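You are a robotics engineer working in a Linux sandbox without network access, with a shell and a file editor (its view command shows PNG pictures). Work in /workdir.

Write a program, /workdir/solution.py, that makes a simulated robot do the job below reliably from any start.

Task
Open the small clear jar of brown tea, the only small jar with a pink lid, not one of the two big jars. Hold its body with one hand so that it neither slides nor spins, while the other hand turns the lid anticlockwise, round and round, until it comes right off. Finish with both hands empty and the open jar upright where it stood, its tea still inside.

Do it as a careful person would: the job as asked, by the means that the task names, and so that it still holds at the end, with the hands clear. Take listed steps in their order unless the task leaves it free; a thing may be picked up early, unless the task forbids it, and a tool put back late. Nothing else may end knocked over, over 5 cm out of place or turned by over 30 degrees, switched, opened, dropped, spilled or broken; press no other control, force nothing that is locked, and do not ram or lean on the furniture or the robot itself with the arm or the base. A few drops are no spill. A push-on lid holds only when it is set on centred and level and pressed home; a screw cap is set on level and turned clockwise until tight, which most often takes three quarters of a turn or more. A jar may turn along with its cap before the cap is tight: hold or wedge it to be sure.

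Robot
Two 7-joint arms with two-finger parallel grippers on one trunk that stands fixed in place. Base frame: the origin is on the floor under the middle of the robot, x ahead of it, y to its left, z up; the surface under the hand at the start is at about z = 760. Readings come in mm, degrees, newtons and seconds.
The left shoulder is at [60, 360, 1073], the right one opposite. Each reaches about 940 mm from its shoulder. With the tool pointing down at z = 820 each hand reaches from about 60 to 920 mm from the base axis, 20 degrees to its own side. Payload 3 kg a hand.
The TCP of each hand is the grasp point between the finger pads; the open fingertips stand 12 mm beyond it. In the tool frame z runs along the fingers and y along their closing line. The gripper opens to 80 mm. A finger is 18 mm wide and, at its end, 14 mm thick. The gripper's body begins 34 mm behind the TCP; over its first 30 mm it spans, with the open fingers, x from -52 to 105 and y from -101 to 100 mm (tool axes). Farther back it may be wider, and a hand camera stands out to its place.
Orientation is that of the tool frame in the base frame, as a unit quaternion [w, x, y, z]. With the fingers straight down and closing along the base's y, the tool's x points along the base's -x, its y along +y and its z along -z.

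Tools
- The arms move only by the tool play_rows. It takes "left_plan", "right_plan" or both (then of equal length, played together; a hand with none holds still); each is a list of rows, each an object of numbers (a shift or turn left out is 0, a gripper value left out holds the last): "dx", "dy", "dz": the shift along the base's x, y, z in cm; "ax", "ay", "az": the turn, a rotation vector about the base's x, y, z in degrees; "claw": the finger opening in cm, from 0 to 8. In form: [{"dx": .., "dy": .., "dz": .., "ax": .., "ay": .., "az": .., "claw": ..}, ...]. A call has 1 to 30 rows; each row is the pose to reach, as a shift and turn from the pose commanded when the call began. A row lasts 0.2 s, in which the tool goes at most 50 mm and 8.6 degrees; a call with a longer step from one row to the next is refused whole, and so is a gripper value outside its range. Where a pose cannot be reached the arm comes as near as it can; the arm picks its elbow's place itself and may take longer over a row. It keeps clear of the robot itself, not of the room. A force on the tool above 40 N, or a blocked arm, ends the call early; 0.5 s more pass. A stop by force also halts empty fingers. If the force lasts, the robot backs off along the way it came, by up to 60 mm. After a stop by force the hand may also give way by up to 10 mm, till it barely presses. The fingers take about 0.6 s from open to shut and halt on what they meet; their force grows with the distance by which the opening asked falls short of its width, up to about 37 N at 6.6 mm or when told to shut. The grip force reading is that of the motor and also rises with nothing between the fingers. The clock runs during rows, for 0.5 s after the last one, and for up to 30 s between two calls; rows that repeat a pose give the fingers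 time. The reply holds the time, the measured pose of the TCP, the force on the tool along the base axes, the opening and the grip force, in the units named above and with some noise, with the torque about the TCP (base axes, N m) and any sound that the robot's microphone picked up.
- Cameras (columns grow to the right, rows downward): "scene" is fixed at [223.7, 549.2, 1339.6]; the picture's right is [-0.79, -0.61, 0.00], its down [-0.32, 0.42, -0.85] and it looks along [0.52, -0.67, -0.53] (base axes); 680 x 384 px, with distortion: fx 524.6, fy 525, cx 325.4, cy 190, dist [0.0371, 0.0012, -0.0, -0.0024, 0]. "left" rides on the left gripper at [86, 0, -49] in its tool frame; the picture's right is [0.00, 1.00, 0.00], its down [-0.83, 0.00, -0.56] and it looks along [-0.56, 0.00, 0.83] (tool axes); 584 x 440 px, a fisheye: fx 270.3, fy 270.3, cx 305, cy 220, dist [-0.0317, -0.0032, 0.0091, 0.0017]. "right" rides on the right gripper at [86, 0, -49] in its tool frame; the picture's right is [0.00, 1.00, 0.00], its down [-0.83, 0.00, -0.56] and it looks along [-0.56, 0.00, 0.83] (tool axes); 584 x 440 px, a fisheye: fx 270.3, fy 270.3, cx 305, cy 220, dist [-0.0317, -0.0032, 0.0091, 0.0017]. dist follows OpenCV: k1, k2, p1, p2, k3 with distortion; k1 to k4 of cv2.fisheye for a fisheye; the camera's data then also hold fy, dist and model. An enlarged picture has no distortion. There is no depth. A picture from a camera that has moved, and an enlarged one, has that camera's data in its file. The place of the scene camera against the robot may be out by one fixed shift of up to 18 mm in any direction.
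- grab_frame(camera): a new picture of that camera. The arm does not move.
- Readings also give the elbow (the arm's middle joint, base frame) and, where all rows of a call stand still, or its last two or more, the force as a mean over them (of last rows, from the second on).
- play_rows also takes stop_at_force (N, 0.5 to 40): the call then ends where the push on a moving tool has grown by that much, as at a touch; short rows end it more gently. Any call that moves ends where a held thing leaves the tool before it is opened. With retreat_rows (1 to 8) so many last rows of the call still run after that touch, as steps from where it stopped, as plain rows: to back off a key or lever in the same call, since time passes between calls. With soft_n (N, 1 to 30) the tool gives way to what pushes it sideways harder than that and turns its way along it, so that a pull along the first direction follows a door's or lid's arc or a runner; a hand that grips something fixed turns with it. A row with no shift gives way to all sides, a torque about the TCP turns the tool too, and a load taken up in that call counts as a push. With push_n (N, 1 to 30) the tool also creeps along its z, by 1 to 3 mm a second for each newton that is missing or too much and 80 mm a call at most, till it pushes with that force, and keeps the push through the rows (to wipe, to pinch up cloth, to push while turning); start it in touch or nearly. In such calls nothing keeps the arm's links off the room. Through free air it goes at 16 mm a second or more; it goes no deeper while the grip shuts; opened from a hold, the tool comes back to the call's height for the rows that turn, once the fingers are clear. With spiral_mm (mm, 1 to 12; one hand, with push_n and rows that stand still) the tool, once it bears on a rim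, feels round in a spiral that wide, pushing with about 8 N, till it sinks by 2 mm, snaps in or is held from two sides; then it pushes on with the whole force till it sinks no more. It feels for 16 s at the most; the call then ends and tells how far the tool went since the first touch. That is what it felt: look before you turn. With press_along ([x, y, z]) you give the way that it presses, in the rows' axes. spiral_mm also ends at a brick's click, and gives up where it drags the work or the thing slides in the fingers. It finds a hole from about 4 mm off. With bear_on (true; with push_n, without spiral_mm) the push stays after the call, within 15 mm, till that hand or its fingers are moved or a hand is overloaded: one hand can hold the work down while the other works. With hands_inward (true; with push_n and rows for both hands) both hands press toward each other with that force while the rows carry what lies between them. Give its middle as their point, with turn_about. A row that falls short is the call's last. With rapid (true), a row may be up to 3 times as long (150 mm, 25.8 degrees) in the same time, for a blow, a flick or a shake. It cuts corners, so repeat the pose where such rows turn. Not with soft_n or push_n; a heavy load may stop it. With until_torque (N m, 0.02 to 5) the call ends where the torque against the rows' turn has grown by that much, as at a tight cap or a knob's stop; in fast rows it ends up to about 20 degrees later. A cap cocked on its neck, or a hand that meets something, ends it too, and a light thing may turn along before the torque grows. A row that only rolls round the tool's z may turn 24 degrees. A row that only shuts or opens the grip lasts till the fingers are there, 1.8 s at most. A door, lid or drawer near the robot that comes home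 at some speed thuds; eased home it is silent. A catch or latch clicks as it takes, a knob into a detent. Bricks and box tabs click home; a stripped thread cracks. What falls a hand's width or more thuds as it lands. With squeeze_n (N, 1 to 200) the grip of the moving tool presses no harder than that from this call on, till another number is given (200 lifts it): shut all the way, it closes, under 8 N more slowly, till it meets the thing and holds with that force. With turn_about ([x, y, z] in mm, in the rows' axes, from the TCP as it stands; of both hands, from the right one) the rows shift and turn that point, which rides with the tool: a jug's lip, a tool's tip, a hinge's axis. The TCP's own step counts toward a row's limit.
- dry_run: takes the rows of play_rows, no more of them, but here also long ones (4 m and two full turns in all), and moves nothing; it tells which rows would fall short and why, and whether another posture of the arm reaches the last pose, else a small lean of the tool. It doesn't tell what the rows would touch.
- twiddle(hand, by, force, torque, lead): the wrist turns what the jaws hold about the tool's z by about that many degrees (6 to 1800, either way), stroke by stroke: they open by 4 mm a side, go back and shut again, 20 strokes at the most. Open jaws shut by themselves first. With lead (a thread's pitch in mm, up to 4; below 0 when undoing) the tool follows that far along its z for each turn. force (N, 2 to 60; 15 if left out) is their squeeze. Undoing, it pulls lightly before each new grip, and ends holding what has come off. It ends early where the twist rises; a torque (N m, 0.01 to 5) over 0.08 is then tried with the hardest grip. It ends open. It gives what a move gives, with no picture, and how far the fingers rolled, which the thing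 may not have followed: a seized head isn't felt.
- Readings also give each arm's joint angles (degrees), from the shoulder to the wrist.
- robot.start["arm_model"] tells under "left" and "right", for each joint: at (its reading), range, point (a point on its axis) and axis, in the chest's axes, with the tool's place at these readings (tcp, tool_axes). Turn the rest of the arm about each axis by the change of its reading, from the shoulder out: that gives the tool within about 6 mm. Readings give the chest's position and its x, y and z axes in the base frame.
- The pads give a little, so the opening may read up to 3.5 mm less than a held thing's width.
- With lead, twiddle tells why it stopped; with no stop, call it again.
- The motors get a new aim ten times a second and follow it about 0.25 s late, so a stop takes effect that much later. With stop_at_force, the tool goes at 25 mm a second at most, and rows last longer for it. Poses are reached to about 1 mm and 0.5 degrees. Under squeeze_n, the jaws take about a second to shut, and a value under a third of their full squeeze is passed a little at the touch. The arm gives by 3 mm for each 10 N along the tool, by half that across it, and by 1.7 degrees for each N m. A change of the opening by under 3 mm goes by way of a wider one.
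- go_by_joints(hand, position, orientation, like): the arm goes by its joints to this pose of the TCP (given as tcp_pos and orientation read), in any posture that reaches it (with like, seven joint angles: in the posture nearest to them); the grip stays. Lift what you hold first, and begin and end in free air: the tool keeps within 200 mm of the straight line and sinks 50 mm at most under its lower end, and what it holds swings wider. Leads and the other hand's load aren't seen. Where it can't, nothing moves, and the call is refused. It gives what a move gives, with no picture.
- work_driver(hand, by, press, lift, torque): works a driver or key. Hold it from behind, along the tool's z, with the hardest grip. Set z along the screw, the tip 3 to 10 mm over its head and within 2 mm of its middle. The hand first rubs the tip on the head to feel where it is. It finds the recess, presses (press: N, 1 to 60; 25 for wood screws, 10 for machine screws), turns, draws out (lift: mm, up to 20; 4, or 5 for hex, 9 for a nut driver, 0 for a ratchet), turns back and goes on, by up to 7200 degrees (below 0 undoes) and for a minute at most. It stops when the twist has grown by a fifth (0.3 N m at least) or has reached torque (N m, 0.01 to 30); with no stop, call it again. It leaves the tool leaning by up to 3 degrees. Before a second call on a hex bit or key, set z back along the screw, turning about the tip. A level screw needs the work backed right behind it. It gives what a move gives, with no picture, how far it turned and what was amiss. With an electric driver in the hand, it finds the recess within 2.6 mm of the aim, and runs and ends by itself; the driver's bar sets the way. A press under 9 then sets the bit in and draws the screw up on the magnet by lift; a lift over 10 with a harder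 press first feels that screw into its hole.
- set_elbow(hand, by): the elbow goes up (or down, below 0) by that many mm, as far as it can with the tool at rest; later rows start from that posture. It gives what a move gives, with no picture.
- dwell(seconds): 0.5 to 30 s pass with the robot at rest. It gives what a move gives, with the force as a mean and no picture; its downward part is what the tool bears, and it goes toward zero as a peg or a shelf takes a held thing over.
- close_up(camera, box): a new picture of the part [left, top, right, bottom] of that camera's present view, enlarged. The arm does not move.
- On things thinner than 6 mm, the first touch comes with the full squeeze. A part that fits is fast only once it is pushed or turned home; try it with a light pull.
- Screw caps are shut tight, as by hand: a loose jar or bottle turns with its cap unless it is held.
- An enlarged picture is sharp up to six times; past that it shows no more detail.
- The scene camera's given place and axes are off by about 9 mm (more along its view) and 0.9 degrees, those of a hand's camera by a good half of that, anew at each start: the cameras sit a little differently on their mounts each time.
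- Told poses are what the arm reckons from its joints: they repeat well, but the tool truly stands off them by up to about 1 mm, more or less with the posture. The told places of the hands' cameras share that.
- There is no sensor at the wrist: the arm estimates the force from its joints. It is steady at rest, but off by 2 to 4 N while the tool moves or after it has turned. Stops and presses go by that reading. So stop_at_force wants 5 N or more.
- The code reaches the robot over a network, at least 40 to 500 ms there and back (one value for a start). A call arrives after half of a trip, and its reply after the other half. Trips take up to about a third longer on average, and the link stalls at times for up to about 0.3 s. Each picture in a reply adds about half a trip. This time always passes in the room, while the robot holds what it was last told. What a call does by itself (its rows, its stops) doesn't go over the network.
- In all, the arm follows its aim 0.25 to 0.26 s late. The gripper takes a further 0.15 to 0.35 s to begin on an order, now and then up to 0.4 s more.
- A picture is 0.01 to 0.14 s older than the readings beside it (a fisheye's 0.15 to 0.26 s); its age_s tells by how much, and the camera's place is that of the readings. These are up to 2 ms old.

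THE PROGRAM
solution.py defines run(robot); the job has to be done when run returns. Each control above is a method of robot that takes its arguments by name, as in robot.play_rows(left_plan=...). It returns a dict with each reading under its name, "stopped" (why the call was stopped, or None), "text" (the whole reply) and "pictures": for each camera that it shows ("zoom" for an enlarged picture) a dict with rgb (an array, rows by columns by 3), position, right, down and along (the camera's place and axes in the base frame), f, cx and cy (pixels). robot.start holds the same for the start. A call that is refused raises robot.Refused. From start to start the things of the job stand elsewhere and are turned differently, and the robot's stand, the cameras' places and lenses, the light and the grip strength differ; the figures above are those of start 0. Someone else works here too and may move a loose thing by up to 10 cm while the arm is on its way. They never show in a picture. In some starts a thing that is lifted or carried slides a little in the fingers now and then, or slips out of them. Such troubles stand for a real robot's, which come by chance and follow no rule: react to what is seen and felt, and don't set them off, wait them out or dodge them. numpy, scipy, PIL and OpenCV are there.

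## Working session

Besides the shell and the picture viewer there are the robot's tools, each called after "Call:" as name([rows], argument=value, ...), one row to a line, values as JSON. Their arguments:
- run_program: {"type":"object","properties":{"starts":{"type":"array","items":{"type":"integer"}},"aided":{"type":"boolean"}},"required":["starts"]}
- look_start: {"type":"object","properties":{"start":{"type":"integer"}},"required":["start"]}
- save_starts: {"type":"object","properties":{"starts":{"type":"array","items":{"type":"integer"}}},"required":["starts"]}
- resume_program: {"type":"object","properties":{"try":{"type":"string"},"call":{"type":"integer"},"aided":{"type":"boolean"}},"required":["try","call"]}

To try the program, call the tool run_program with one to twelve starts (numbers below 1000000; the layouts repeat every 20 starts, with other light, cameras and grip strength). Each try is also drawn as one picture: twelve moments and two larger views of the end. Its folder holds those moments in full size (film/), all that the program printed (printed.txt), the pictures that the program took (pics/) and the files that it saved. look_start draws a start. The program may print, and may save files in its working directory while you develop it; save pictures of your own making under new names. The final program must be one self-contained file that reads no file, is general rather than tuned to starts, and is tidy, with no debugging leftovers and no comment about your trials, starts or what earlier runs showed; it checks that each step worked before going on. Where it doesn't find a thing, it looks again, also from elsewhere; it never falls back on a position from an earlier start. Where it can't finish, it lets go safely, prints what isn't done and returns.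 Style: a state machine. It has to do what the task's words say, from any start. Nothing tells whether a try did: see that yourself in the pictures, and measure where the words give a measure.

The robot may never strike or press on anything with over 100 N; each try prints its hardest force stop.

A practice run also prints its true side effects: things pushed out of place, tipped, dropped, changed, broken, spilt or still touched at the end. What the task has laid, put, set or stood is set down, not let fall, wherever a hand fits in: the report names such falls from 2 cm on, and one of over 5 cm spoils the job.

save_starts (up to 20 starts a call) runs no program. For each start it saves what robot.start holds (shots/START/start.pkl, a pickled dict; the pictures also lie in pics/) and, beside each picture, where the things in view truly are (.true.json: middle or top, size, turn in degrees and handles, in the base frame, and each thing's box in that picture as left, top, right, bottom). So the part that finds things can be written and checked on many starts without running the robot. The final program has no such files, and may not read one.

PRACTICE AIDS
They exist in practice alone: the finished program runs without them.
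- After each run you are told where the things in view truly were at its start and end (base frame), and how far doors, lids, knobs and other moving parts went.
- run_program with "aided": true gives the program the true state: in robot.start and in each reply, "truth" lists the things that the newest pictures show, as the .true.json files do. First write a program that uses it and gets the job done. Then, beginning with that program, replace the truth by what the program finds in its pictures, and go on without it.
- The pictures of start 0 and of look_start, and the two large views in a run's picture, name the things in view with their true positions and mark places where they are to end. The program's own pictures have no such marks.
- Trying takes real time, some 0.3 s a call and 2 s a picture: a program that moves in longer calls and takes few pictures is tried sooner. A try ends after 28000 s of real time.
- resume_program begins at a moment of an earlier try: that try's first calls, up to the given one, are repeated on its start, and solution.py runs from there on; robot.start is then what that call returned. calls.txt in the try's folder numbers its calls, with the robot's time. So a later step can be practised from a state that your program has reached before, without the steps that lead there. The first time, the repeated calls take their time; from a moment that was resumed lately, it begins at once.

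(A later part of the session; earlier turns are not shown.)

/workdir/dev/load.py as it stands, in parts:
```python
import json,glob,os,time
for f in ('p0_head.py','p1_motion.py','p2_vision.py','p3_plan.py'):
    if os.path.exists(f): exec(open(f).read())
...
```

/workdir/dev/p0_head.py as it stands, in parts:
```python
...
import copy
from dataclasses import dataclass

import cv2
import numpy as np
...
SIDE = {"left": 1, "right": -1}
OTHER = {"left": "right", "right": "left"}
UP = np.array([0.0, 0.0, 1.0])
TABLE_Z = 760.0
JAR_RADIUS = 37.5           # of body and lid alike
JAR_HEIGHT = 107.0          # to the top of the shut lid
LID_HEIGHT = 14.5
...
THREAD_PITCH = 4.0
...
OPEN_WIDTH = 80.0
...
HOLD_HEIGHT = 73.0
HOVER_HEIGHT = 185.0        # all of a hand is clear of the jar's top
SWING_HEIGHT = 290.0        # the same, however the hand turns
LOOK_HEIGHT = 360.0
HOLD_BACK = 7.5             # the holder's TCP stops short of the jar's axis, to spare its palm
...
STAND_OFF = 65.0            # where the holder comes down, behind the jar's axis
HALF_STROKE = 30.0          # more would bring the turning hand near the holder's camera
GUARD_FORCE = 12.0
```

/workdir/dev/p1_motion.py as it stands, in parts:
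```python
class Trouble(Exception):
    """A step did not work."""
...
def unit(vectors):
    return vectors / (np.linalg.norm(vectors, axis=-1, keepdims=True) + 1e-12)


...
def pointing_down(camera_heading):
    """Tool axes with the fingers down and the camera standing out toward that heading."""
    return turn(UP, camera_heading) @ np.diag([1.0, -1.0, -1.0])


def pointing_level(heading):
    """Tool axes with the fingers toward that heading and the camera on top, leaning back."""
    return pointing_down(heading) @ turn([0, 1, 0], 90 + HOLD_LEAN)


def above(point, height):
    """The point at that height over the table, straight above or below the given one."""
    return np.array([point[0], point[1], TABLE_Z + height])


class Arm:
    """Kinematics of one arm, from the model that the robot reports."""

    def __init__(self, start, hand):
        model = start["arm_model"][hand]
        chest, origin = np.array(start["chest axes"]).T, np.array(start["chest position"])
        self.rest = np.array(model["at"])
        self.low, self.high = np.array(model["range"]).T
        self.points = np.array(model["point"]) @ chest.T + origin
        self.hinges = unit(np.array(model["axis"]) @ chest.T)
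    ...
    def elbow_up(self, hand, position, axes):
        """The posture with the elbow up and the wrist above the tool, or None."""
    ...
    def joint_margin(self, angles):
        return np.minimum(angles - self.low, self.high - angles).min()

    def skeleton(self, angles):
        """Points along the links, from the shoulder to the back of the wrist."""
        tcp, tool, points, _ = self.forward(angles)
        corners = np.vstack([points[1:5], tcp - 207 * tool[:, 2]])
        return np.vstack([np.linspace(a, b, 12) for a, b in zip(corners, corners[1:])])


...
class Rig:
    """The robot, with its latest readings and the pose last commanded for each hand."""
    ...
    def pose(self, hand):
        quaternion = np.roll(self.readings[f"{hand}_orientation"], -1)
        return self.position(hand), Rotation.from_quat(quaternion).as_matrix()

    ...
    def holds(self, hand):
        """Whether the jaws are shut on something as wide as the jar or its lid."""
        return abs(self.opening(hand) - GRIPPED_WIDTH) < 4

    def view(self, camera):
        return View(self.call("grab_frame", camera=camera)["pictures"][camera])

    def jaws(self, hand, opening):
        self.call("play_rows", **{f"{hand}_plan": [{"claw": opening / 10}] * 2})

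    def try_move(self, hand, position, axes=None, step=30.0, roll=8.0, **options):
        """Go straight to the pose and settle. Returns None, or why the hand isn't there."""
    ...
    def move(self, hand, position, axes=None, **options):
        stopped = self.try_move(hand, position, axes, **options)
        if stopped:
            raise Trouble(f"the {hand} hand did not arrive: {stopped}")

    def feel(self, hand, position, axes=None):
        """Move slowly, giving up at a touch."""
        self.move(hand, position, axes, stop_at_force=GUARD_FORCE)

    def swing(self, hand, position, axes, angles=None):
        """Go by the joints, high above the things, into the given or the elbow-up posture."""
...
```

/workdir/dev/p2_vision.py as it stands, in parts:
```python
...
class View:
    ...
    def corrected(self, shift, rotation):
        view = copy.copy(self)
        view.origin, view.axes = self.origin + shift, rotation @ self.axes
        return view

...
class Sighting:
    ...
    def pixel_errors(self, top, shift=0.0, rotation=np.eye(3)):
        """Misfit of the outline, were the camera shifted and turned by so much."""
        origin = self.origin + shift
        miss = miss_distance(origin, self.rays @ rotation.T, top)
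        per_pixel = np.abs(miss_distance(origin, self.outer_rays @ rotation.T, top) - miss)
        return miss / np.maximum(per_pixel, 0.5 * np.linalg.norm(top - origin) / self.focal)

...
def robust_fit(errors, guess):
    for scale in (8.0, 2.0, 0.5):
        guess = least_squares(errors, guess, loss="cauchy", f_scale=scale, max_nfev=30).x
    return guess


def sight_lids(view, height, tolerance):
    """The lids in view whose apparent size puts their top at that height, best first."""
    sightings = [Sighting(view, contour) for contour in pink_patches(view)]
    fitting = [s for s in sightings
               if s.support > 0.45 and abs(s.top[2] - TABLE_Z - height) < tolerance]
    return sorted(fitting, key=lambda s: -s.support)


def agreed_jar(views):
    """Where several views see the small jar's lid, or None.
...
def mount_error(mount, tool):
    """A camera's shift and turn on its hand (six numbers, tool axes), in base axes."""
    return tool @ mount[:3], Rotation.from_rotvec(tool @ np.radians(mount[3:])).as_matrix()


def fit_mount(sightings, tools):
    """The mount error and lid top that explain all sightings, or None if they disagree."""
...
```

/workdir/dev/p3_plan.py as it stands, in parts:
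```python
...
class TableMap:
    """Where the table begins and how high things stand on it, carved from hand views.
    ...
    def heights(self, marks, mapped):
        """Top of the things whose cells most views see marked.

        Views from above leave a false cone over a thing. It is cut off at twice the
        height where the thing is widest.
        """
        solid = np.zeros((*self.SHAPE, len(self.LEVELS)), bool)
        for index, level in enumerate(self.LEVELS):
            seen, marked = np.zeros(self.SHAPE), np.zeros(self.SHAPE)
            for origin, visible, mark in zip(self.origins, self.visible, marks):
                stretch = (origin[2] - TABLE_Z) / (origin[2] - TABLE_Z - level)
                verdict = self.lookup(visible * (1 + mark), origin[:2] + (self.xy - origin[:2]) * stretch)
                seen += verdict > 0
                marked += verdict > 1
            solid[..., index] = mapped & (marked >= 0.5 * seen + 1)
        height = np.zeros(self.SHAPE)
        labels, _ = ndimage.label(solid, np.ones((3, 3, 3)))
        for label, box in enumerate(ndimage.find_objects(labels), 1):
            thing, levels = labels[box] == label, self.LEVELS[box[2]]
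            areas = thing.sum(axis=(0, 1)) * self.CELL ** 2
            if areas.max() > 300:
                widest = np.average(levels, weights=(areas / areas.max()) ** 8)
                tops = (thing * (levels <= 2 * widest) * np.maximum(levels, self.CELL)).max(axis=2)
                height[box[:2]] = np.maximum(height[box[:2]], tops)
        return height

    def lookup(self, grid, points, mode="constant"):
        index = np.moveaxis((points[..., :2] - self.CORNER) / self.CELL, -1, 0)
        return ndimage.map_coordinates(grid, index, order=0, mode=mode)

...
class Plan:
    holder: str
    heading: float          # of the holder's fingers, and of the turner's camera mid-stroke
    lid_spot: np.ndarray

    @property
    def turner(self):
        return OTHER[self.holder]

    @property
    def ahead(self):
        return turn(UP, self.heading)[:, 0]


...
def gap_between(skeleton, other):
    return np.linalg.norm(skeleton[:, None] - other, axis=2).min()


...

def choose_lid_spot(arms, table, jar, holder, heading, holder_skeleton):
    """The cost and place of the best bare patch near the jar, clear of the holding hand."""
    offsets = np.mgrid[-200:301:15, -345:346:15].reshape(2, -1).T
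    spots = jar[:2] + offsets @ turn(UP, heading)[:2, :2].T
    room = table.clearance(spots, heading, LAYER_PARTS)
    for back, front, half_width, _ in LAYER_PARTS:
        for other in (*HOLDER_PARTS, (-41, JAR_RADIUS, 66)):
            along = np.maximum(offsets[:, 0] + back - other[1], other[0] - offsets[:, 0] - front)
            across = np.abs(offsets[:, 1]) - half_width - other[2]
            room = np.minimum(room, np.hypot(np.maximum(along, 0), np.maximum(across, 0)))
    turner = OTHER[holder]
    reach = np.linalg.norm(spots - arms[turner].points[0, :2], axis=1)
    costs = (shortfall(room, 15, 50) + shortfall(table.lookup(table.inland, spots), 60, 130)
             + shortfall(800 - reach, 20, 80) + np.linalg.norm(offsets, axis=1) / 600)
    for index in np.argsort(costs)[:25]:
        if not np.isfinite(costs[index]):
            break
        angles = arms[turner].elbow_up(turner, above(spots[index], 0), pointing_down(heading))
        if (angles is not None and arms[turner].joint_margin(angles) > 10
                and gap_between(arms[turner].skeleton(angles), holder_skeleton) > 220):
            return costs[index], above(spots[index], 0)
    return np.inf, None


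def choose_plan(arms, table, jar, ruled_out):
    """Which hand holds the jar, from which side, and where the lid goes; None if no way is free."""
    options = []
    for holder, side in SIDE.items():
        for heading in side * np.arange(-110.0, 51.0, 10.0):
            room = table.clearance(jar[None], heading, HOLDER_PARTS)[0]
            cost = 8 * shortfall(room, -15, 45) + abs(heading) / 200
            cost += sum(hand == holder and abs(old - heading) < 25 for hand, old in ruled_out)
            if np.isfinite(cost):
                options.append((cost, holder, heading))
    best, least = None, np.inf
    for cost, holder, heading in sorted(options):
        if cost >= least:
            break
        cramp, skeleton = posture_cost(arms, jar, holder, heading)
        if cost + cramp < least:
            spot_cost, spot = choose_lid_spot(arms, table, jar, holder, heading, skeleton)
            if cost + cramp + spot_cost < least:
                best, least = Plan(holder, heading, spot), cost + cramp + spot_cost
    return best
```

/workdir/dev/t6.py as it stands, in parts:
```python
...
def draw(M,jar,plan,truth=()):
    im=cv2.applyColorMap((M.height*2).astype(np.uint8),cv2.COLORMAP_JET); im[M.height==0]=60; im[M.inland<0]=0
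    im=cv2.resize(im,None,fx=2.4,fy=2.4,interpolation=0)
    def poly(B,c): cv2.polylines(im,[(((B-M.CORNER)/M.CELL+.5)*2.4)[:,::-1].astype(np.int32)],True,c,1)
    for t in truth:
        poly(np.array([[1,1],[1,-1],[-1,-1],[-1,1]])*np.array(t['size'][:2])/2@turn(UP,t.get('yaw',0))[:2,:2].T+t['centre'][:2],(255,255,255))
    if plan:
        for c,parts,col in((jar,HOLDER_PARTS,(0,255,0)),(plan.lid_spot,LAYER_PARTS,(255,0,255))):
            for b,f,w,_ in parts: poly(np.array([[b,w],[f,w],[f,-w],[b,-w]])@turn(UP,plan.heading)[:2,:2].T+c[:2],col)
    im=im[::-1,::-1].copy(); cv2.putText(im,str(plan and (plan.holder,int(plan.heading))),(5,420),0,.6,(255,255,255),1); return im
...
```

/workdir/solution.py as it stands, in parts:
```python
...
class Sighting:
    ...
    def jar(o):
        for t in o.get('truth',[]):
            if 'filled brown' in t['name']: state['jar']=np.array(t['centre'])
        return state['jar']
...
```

View /workdir/start0/pics/000_scene.png

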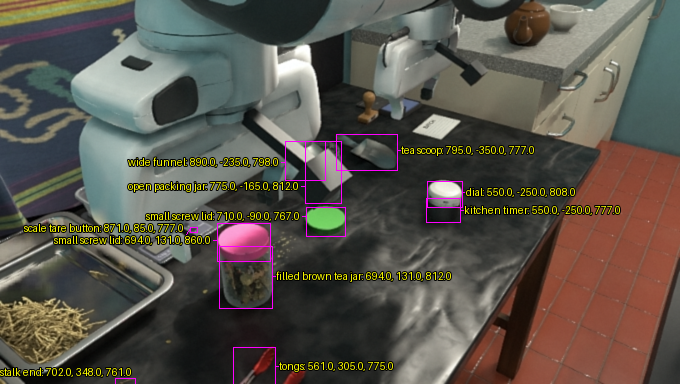

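View /tmp/m.png

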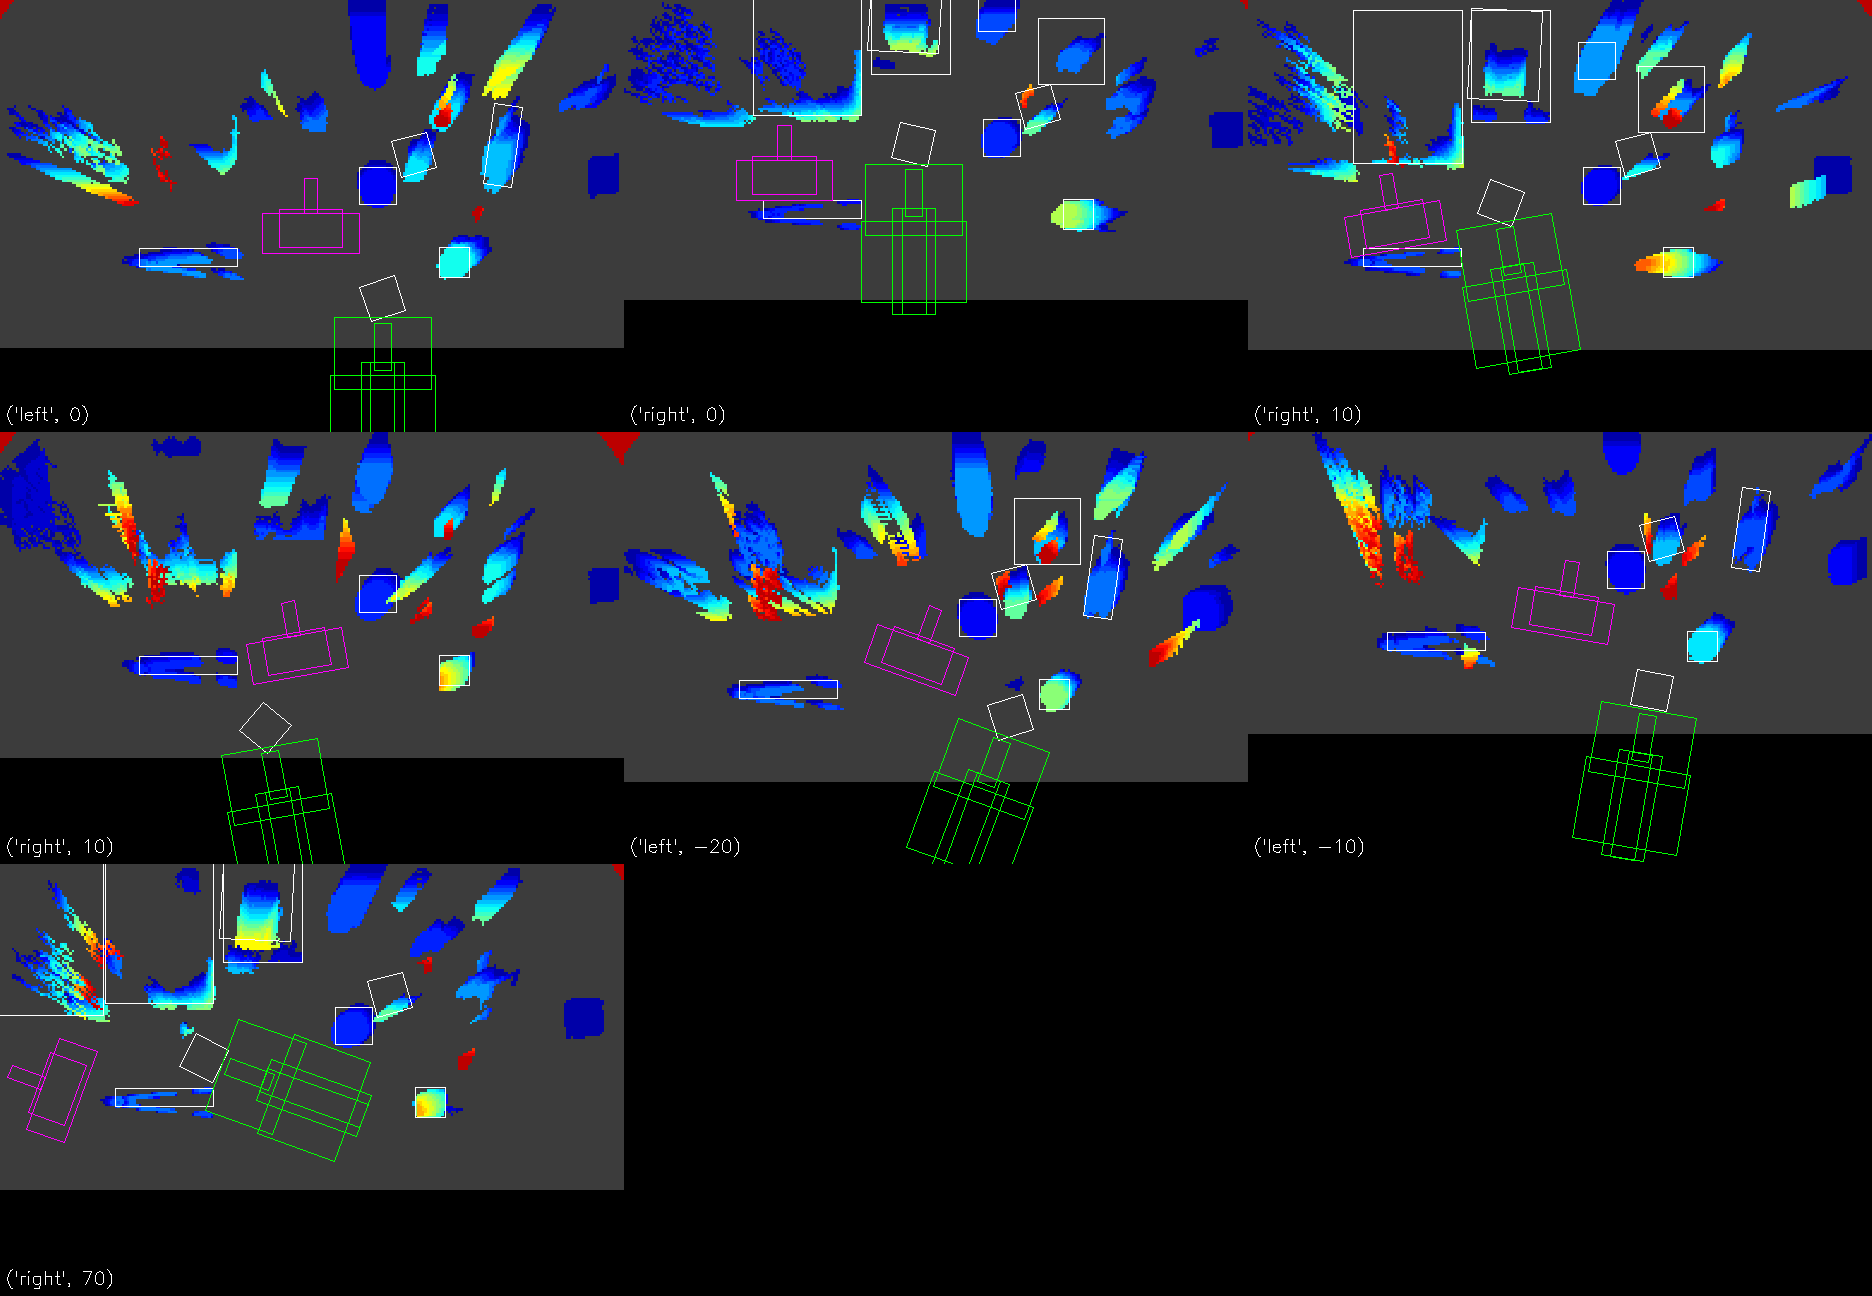

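```bash
cd /workdir/dev && python3 - <<'EOF'
import re
s=open('p3_plan.py').read()
s=s.replace('''                verdict = self.lookup(visible * (1 + mark), origin[:2] + (self.xy - origin[:2]) * stretch)
''','''                behind = origin[:2] + (self.xy - origin[:2]) * stretch
                verdict = self.lookup(visible * (1 + mark), behind)
''')
s=s.replace('''    lid_spot: np.ndarray
''','''    lid_spots: list         # best first
''')
s=s.replace('''def choose_lid_spot(arms, table, jar, holder, heading, holder_skeleton):
    """The cost and place of the best bare patch near the jar, clear of the holding hand."""''','''def choose_lid_spots(arms, table, jar, holder, heading, holder_skeleton):
    """A few bare patches near the jar and clear of the holding hand, and the best one's cost."""''')
old=s[s.index("    for index in np.argsort(costs)[:25]:"):s.index("def choose_plan")]
new='''    chosen, least = [], np.inf
    while len(chosen) < 3 and np.isfinite(costs.min()):
        cost, spot = costs.min(), spots[np.argmin(costs)]
        angles = arms[turner].elbow_up(turner, above(spot, 0), pointing_down(heading))
        reachable = (angles is not None and arms[turner].joint_margin(angles) > 10
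                     and gap_between(arms[turner].skeleton(angles), holder_skeleton) > 220)
        if reachable:
            chosen.append(above(spot, 0))
            least = min(least, cost)
        costs[np.linalg.norm(spots - spot, axis=1) < (60 if reachable else 25)] = np.inf
    return chosen, least


'''
s=s.replace(old,new)
s=s.replace('''            spot_cost, spot = choose_lid_spot(arms, table, jar, holder, heading, skeleton)
            if cost + cramp + spot_cost < least:
                best, least = Plan(holder, heading, spot), cost + cramp + spot_cost''','''            spots, spot_cost = choose_lid_spots(arms, table, jar, holder, heading, skeleton)
            if cost + cramp + spot_cost < least:
                best, least = Plan(holder, heading, spots), cost + cramp + spot_cost''')
open('p3_plan.py','w').write(s)
s=open('t6.py').read().replace('plan.lid_spot,','plan.lid_spots[0],'); open('t6.py','w').write(s)
s=open('p0_head.py').read()
s=s.replace("from dataclasses import dataclass\n","from dataclasses import dataclass\nfrom enum import Enum, auto\n")
s=s.replace("HOVER_HEIGHT = 185.0 ","CARRY_HEIGHT = 150.0        # the lid in the fingers is clear of the jar's top\nHOVER_HEIGHT = 185.0 ")
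s=s.replace("GUARD_FORCE = 12.0\n","""TEST_PULL = 3.0             # a few newtons while the thread holds
GUARD_FORCE = 12.0
TOUCH_FORCE = 7.0
MAX_STROKES = 10            # before the lid is looked at again
MAX_TROUBLES = 8
""")
open('p0_head.py','w').write(s)
EOF
cat > p4_job.py <<'EOF'


# ------------------------------------------------------------------ the job

class Eye:
    """A hand's camera. Its looks at the shut jar give both its mount and the lid's place."""

    def __init__(self, rig, hand):
        self.rig, self.hand = rig, hand
        self.mount, self.top = np.zeros(6), None
        self.taken, self.sightings, self.tools = [], [], []

    def raw_view(self):
        view = self.rig.view(self.hand)
        self.taken.append((view, *self.rig.pose(self.hand)))
        return view

    def shots(self):
        """Each picture so far, corrected for the mount, with the hand's position and axes."""
        return [(view.corrected(*mount_error(self.mount, axes)), position, axes)
                for view, position, axes in self.taken]

    def view(self):
        self.raw_view()
        return self.shots()[-1][0]

    def note_lid(self, expected, tolerance):
        """Take one more sighting of the lid, which has to be where it is expected."""
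        view, tool = self.raw_view(), self.rig.pose(self.hand)[1]
        correction = mount_error(self.mount, tool)
        for sighting in sight_lids(view, JAR_HEIGHT, 35):
            top = robust_fit(lambda top: sighting.pixel_errors(top, *correction), sighting.top)
            if distance(top, expected) < tolerance:
                self.sightings.append(sighting)
                self.tools.append(tool)
                return
        raise Trouble("the jar is not where it was last seen")

    def refit(self):
        fit = fit_mount(self.sightings, self.tools)
        if fit is None:
            raise Trouble("the views of the jar disagree")
        self.mount, self.top = fit


class State(Enum):
    SURVEY = auto()
    CALIBRATE = auto()
    PLAN = auto()
    APPROACH = auto()
    HOLD = auto()
    REACH = auto()
    UNSCREW = auto()
    LIFT = auto()
    LAY = auto()
    FIND_LID = auto()
    RELEASE = auto()
    START_OVER = auto()
    GIVE_UP = auto()
    END = auto()


class Job:
    """The state machine. Each state's method checks its step and returns the next state."""

    def __init__(self, robot):
        self.rig = Rig(robot)
        self.eyes, self.jar, self.plan = {}, None, None
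        self.blocked_ways = []
        self.states = {
            # state: (its method, the state that follows when it meets trouble)
            State.SURVEY: (self.survey, State.START_OVER),
            State.CALIBRATE: (self.calibrate, State.START_OVER),
            State.PLAN: (self.make_plan, State.START_OVER),
            State.APPROACH: (self.approach, State.START_OVER),
            State.HOLD: (self.hold, State.START_OVER),
            State.REACH: (self.reach, State.FIND_LID),
            State.UNSCREW: (self.unscrew, State.FIND_LID),
            State.LIFT: (self.lift, State.FIND_LID),
            State.LAY: (self.lay, State.FIND_LID),
            State.FIND_LID: (self.find_lid, State.FIND_LID),
            State.RELEASE: (self.release, State.RELEASE),
            State.START_OVER: (self.start_over, State.START_OVER),
            State.GIVE_UP: (self.give_up, State.END),
        }

    def run(self):
        state, troubles = State.SURVEY, 0
        while state is not State.END:
            step, after_trouble = self.states[state]
            try:
                state = step()
            except Trouble as trouble:
                print(f"{state.name}: {trouble}")
                troubles += 1
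                state = State.GIVE_UP if troubles == MAX_TROUBLES else after_trouble

    # -------------------------------------------------------------- finding the jar

    def survey(self):
        """Look down on the table with both hands, from further places if need be."""
        rig = self.rig
        self.eyes = {hand: Eye(rig, hand) for hand in SIDE}
        for hand in SIDE:
            rig.move(hand, above(rig.position(hand), LOOK_HEIGHT))
        views = []
        for ahead, aside in ((450, 240), (620, 240), (330, 330)):
            for hand in sorted(SIDE, key=lambda hand: SIDE[hand] * rig.position(hand)[1]):
                rig.move(hand, above((ahead, SIDE[hand] * aside), LOOK_HEIGHT), pointing_down(180))
            views += [eye.raw_view() for eye in self.eyes.values()]
            self.jar = agreed_jar(views)
            if self.jar is not None:
                return State.CALIBRATE
        raise Trouble("no small jar with a pink lid is in sight")

    def calibrate(self):
        """Show the lid to each hand's camera from several sides."""
        rig = self.rig
        for hand in sorted(SIDE, key=lambda hand: -SIDE[hand] * self.jar[1]):
            self.park(OTHER[hand])
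            back = (rig.arms[hand].points[0] - self.jar)[:2]
            bearing = np.degrees(np.arctan2(back[1], back[0]))
            out_of_reach = max(0.0, np.linalg.norm(back) - 700)
            station = self.jar[:2] + out_of_reach * unit(back)
            for roll, height in ((0, 270), (85, 190), (-85, 190), (0, 150)):
                rig.move(hand, above(station, height + 0.6 * out_of_reach),
                         pointing_down(bearing + roll))
                self.eyes[hand].note_lid(self.jar, 35)
            self.eyes[hand].refit()
        left, right = (eye.top for eye in self.eyes.values())
        if distance(left, right) > 6:
            raise Trouble("the two hands saw the jar in different places")
        self.jar = (left + right) / 2
        return State.PLAN

    def make_plan(self):
        table = TableMap([shot for eye in self.eyes.values() for shot in eye.shots()], self.jar)
        self.plan = choose_plan(self.rig.arms, table, self.jar, self.blocked_ways)
        if self.plan is None:
            raise Trouble("there is no free way to get both hands on the jar")
        return State.APPROACH

    # -------------------------------------------------------------- holding the body

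    def approach(self):
        """Come down behind the jar and slide the open fingers round it, looking at each stage."""
        rig, plan = self.rig, self.plan
        eye = self.eyes[plan.holder]

        def behind_jar(back, height):
            return above(eye.top - back * plan.ahead, height)

        self.park(plan.turner)
        self.rise(plan.holder, SWING_HEIGHT)
        rig.swing(plan.holder, behind_jar(STAND_OFF, SWING_HEIGHT), pointing_level(plan.heading))
        for back, height, tolerance in ((STAND_OFF, HOVER_HEIGHT, 8), (STAND_OFF, HOLD_HEIGHT, 5),
                                        (JAR_RADIUS + 5, HOLD_HEIGHT, 3), (HOLD_BACK, HOLD_HEIGHT, 3)):
            stopped = rig.try_move(plan.holder, behind_jar(back, height), stop_at_force=GUARD_FORCE)
            if stopped:
                self.blocked_ways.append((plan.holder, plan.heading))
                raise Trouble(f"the way to the jar is blocked: {stopped}")
            eye.note_lid(eye.top, tolerance)
            eye.refit()
        self.jar = eye.top
        return State.HOLD

    def hold(self):
        self.rig.jaws(self.plan.holder, 0)
        if not self.rig.holds(self.plan.holder):
            raise Trouble("the jaws did not shut on the jar's body")
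        return State.REACH

    # -------------------------------------------------------------- taking the lid off

    def reach(self):
        """Centre the other hand over the lid and lower its open fingers round it."""
        rig, plan, turner = self.rig, self.plan, self.plan.turner
        axes = pointing_down(plan.heading)
        if distance(rig.position(turner), self.jar) > 20:
            self.rise(turner, SWING_HEIGHT)
            rig.swing(turner, above(self.jar, SWING_HEIGHT), axes)
        rig.feel(turner, above(self.jar, CARRY_HEIGHT), axes)
        top = self.lid_on_jar(turner)
        if top is None:
            raise Trouble("the turning hand does not see the lid on the jar")
        lid_height = max(top[2] - TABLE_Z, JAR_HEIGHT)
        rig.feel(turner, above(top, lid_height + 18))
        rig.feel(turner, above(top, lid_height - 1))
        return State.UNSCREW

    def unscrew(self):
        """Turn stroke by stroke until the lid yields to a light pull."""
        rig, plan, turner = self.rig, self.plan, self.plan.turner
        grip_point = rig.aim[turner][0]
        for _ in range(MAX_STROKES):
            rig.move(turner, grip_point, pointing_down(plan.heading - HALF_STROKE))
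            rig.jaws(turner, 0)
            if not (rig.holds(turner) and rig.holds(plan.holder)):
                raise Trouble("the lid or the body is not in the grip")
            grip_point = grip_point + UP * THREAD_PITCH * 2 * HALF_STROKE / 360
            rig.move(turner, grip_point, pointing_down(plan.heading + HALF_STROKE), roll=5)
            if self.lid_yields():
                return State.LIFT
            rig.move(turner, grip_point)
            rig.jaws(turner, OPEN_WIDTH)
        raise Trouble("the lid has not come free yet")

    def lid_yields(self):
        """Pull lightly: while the thread holds, both arms give and the hands stay together."""
        rig, plan = self.rig, self.plan

        def parting():
            return rig.position(plan.turner)[2] - rig.position(plan.holder)[2]

        before = parting()
        rig.move(plan.turner, rig.aim[plan.turner][0] + TEST_PULL * UP, step=1)
        return parting() - before > 0.7 * TEST_PULL

    def lift(self):
        rig, plan, turner = self.rig, self.plan, self.plan.turner
        clear = above(rig.aim[turner][0], CARRY_HEIGHT)
        rig.move(turner, clear, step=2.5, stop_at_force=TOUCH_FORCE)
        rig.move(turner, clear + 25 * plan.ahead, pointing_down(plan.heading))
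        if not rig.holds(turner):
            raise Trouble("the lid has left the fingers")
        return State.LAY

    def lay(self):
        """Carry the lid round the holding hand and set it down where the table is bare."""
        rig, plan, turner = self.rig, self.plan, self.plan.turner
        past_jar = rig.aim[turner][0]
        for spot in plan.lid_spots:
            over_spot = above(spot, CARRY_HEIGHT)
            corner = over_spot + plan.ahead * max(0.0, (past_jar - over_spot) @ plan.ahead)
            for point in (corner, over_spot):
                rig.move(turner, point, step=20)
            if self.lower_to_touch(turner) < LID_HEIGHT + 10:
                return State.FIND_LID
            for point in (over_spot, corner):
                rig.move(turner, point, step=20)
        raise Trouble("found no bare place for the lid")

    def find_lid(self):
        """Free the turning hand and see where the lid has ended up."""
        rig, plan, turner = self.rig, self.plan, self.plan.turner
        self.let_go(turner)
        if not rig.holds(plan.holder):
            return State.START_OVER
        if self.lid_on_jar(plan.holder) is not None:
            return State.REACH
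        if sight_lids(self.eyes[turner].view(), LID_HEIGHT, 15):
            return State.RELEASE
        raise Trouble("the lid is not in sight")

    def lid_on_jar(self, hand):
        """The top of the lid if that hand's camera sees it on the jar, else None."""
        tops = [sighting.top for sighting in sight_lids(self.eyes[hand].view(), JAR_HEIGHT + 5, 15)]
        return next((top for top in tops if distance(top, self.jar) < 15), None)

    # -------------------------------------------------------------- ending

    def release(self):
        self.let_go(self.plan.holder)
        print("The jar is open and its lid lies on the table.")
        return State.END

    def start_over(self):
        for hand in self.upper_hand_first():
            self.let_go(hand)
            self.park(hand)
        return State.SURVEY

    def give_up(self):
        print("Not done: the jar could not be opened.")
        for hand in self.upper_hand_first():
            self.let_go(hand)
        return State.END

    # -------------------------------------------------------------- shared moves

    def upper_hand_first(self):
        return sorted(SIDE, key=self.rig.is_level)

    def rise(self, hand, height):
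        position = self.rig.aim[hand][0]
        if position[2] < TABLE_Z + height:
            self.rig.move(hand, above(position, height), step=20)

    def park(self, hand):
        travel = self.rig.swing if self.rig.is_level(hand) else self.rig.move
        travel(hand, above((400, SIDE[hand] * 480), 340), pointing_down(180))

    def lower_to_touch(self, hand):
        """Lower the lid until it bears on something. Returns the TCP's height over the table."""
        rig = self.rig
        spot = rig.aim[hand][0]
        for height, step in ((LID_HEIGHT + 15, 10), (LID_HEIGHT - 8, 1.5)):
            if rig.try_move(hand, above(spot, height), step=step, stop_at_force=TOUCH_FORCE):
                break
        return rig.position(hand)[2] - TABLE_Z

    def let_go(self, hand):
        """Open the jaws, draw the fingers straight back and rise clear of everything."""
        rig = self.rig
        position, axes = rig.aim[hand]
        rig.jaws(hand, OPEN_WIDTH)
        if position[2] < TABLE_Z + CARRY_HEIGHT:
            way = unit(axes[:, 2] * [1, 1, 0]) if rig.is_level(hand) else -UP
            rig.move(hand, position - (STAND_OFF - HOLD_BACK) * way, step=6)
        self.rise(hand, SWING_HEIGHT)


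def run(robot):
    Job(robot).run()
EOF
python3 - <<'EOF'
s=open('/workdir/dev/p1_motion.py').read()
s=s.replace('''class Arm:
''','''def distance(point, other):
    """How far apart two points are, seen from above."""
    return np.linalg.norm(point[:2] - other[:2])


class Arm:
''',1)
s=s.replace('''    def view(self, camera):''','''    def is_level(self, hand):
        return abs(self.aim[hand][1][2, 2]) < 0.7

    def view(self, camera):''')
open('/workdir/dev/p1_motion.py','w').write(s)
EOF
cat > dbg.py <<'EOF'


# ---- development tracing
import json, pickle
np.set_printoptions(precision=1, suppress=True, linewidth=200)
_log = open('trace.txt', 'w')
def _t(*a):
    print(*a, file=_log, flush=True)
_call = Rig.call
_pics = []
def _traced(self, control, **k):
    r = _call(self, control, **k)
    self.n = getattr(self, 'n', 0) + 1
    d = {a: (len(b), {x: round(y, 2) for x, y in b[-1].items() if abs(y) > 0.004 or x == 'claw'}) if a.endswith('plan') else b for a, b in k.items() if a not in ('like', 'orientation', 'position')}
    _t(self.n, r.get('time_s'), control, d, 'STOP ' + str(r['stopped']) if r.get('stopped') else '')
    if control != 'grab_frame':
        for h in SIDE:
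            _t('      ', h[0], *[r.get(h + x) for x in ('_tcp_pos', '_ft_force', '_torque', '_gripper_width', '_finger_force', '_joint angles')])
        if r.get('stopped') or 'sound' in r['text'] or 'hear' in r['text']:
            _t('   TEXT', ' | '.join(l for l in r['text'].split('\n') if not l.startswith(('left_', 'right_', 'chest'))))
    elif k['camera'] in SIDE:
        p, R = self.pose(k['camera'])
        _pics.append(dict(hand=k['camera'], tag=_state[0], tcp=p.tolist(), R=R.tolist(), n=self.n))
        json.dump(_pics, open('log.json', 'w'))
    return r
Rig.call = _traced
_state = ['']
def _wrap(name):
    f = getattr(Job, name)
    def g(self):
        _state[0] = name
        _t('==', name)
        try:
            return f(self)
        except Trouble as e:
            _t('!! TROUBLE', e)
            raise
        finally:
            if name in ('survey', 'calibrate', 'approach'):
                _t('   jar', self.jar, [(e.top, e.mount) for e in self.eyes.values()])
            if name == 'make_plan' and self.plan:
                _t('   plan', self.plan)
                print(self.jar, self.plan.holder, self.plan.heading, self.plan.lid_spots[0][:2])
    setattr(Job, name, g)
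for _n in 'survey calibrate make_plan approach hold reach unscrew lift lay find_lid release start_over give_up check'.split():
    if hasattr(Job, _n):
        _wrap(_n)
EOF
cat > build.sh <<'EOF'
#!/bin/bash
cd /workdir/dev
cat p0_head.py p1_motion.py p2_vision.py p3_plan.py p4_job.py "$@" > ../solution.py
python3 -m py_compile ../solution.py && awk 'length>100{print FILENAME": "FNR" long"}' p?_*.py; wc -l ../solution.py
EOF
chmod +x build.sh; ./build.sh dbg.py; python3 t6.py
```

```text
p4_job.py: 157 long
982 ../solution.py
../runs/005_start1 0.9608817100524902 0.9058964252471924 Plan(holder='left', heading=np.float64(0.0), lid_spots=[array([571.2,  -0.2, 760. ]), array([631.2,  14.8, 760. ]), array([ 466.2, -495.2,  760. ])])
../runs/006_start10 0.919395923614502 0.6550343036651611 Plan(holder='right', heading=np.float64(-0.0), lid_spots=[array([681.7, 313.1, 760. ])])
../runs/006_start12 0.8963310718536377 0.6027452945709229 Plan(holder='right', heading=np.float64(10.0), lid_spots=[array([580.7, 341.6, 760. ]), array([387.8, 398.9, 760. ])])
../runs/006_start13 0.8630824089050293 1.0120553970336914 Plan(holder='right', heading=np.float64(10.0), lid_spots=[array([590.2,  29.6, 760. ]), array([646.7,  54.8, 760. ]), array([585.9, -32.1, 760. ])])
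../runs/006_start18 0.8257224559783936 0.9790771007537842 Plan(holder='left', heading=np.float64(-20.0), lid_spots=[array([577.1,  20.7, 760. ]), array([ 443.7, -521.4,  760. ]), array([ 418.1, -416.3,  760. ])])
../runs/006_start6 0.8244516849517822 0.8744363784790039 Plan(holder='left', heading=np.float64(-20.0), lid_spots=[array([666.2, -12.3, 760. ]), array([ 544.4, -478.8,  760. ]), array([ 600.7, -499.3,  760. ])])
../runs/006_start9 0.9247567653656006 0.19958925247192383 Plan(holder='right', heading=np.float64(70.0), lid_spots=[array([579. , 528.2, 760. ]), array([522.6, 548.8, 760. ]), array([476.5, 597.5, 760. ])])
```

Call:
run_program(starts=[0])

```text
start 0: the program ran to its end; ended at 190 s after 83 calls; force stops 0; side effects: none; picture: runs/007_start0/film.png
truly, at the start (base frame, mm): filled brown tea jar middle [694.0, 131.0, 812.0], turned 84.0 degrees; dial middle [550.0, -250.0, 808.0], turned to 0.0 degrees (shut 0.0, open 355.0); kitchen timer middle [550.0, -250.0, 777.0], turned -90.0 degrees; open packing jar middle [775.0, -165.0, 812.0], turned -75.0 degrees; small screw lid middle [710.0, -90.0, 767.0], turned -90.0 degrees; tongs middle [561.0, 305.0, 775.0], turned -90.0 degrees; small screw lid middle [694.0, 131.0, 860.0], turned 84.0 degrees; tea scoop middle [795.0, -350.0, 777.0], turned -8.0 degrees; wide funnel middle [890.0, -235.0, 798.0], turned -90.0 degrees; syrup pump middle [953.0, -80.0, 924.0], slid to -0.0 (shut 0.0, open 13.0); stalk end middle [702.0, 348.0, 761.0], turned 60.0 degrees; syrup bottle middle [970.0, -80.0, 826.0], turned -90.0 degrees; stalk end middle [689.0, 541.0, 761.0], turned -55.0 degrees; scale tare button middle [871.0, 85.0, 777.0], slid to -0.0 (shut 0.0, open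 2.0); small screw lid middle [1015.0, -200.0, 860.0], turned -75.0 degrees
truly, at the end (base frame, mm): filled brown tea jar middle [694.0, 131.0, 812.0], turned 84.0 degrees; small screw lid middle [442.0, 408.0, 767.0], turned -6.0 degrees; tongs middle [561.0, 305.0, 775.0], turned -90.0 degrees; leaf crumb middle [750.0, 170.0, 761.0], turned -80.0 degrees; leaf crumb middle [715.0, 270.0, 761.0], turned 30.0 degrees; small screw lid middle [710.0, -90.0, 767.0], turned -90.0 degrees; stalk end middle [702.0, 348.0, 761.0], turned 60.0 degrees; leaf crumb middle [702.0, 490.0, 761.0], turned 70.0 degrees; syrup pump middle [953.0, -80.0, 924.0], slid to -0.0 (shut 0.0, open 13.0); stalk end middle [689.0, 541.0, 761.0], turned -55.0 degrees; leaf crumb middle [722.0, 410.0, 761.0], turned -40.0 degrees; open packing jar middle [775.0, -165.0, 812.0], turned -75.0 degrees; filter bag pack middle [981.0, 112.0, 797.0]; weighing tub middle [983.0, 112.0, 803.0], turned -92.0 degrees; kitchen scale middle [959.0, 100.0, 770.0], turned -90.0 degrees; stalk tray middle [916.0, 314.0, 782.0], turned -90.0 degrees
truly, parts that move: dial turns from 0 (shut) to 355 (open) degrees: 0 at the start, 0 to 0 on the way, 0 at the end; syrup pump slides from 0 (shut) to 13 (open) mm: -0 at the start, -0 to -0 on the way, -0 at the end; scale tare button slides from 0 (shut) to 2 (open) mm: -0 at the start, -0 to -0 on the way, -0 at the end; scale power button slides from 0 (shut) to 2 (open) mm: -0 at the start, -0 to -0 on the way, -0 at the end
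[694.2 129.8 867. ] right 10.0 [442.6 405.2]
The jar is open and its lid lies on the table.
```

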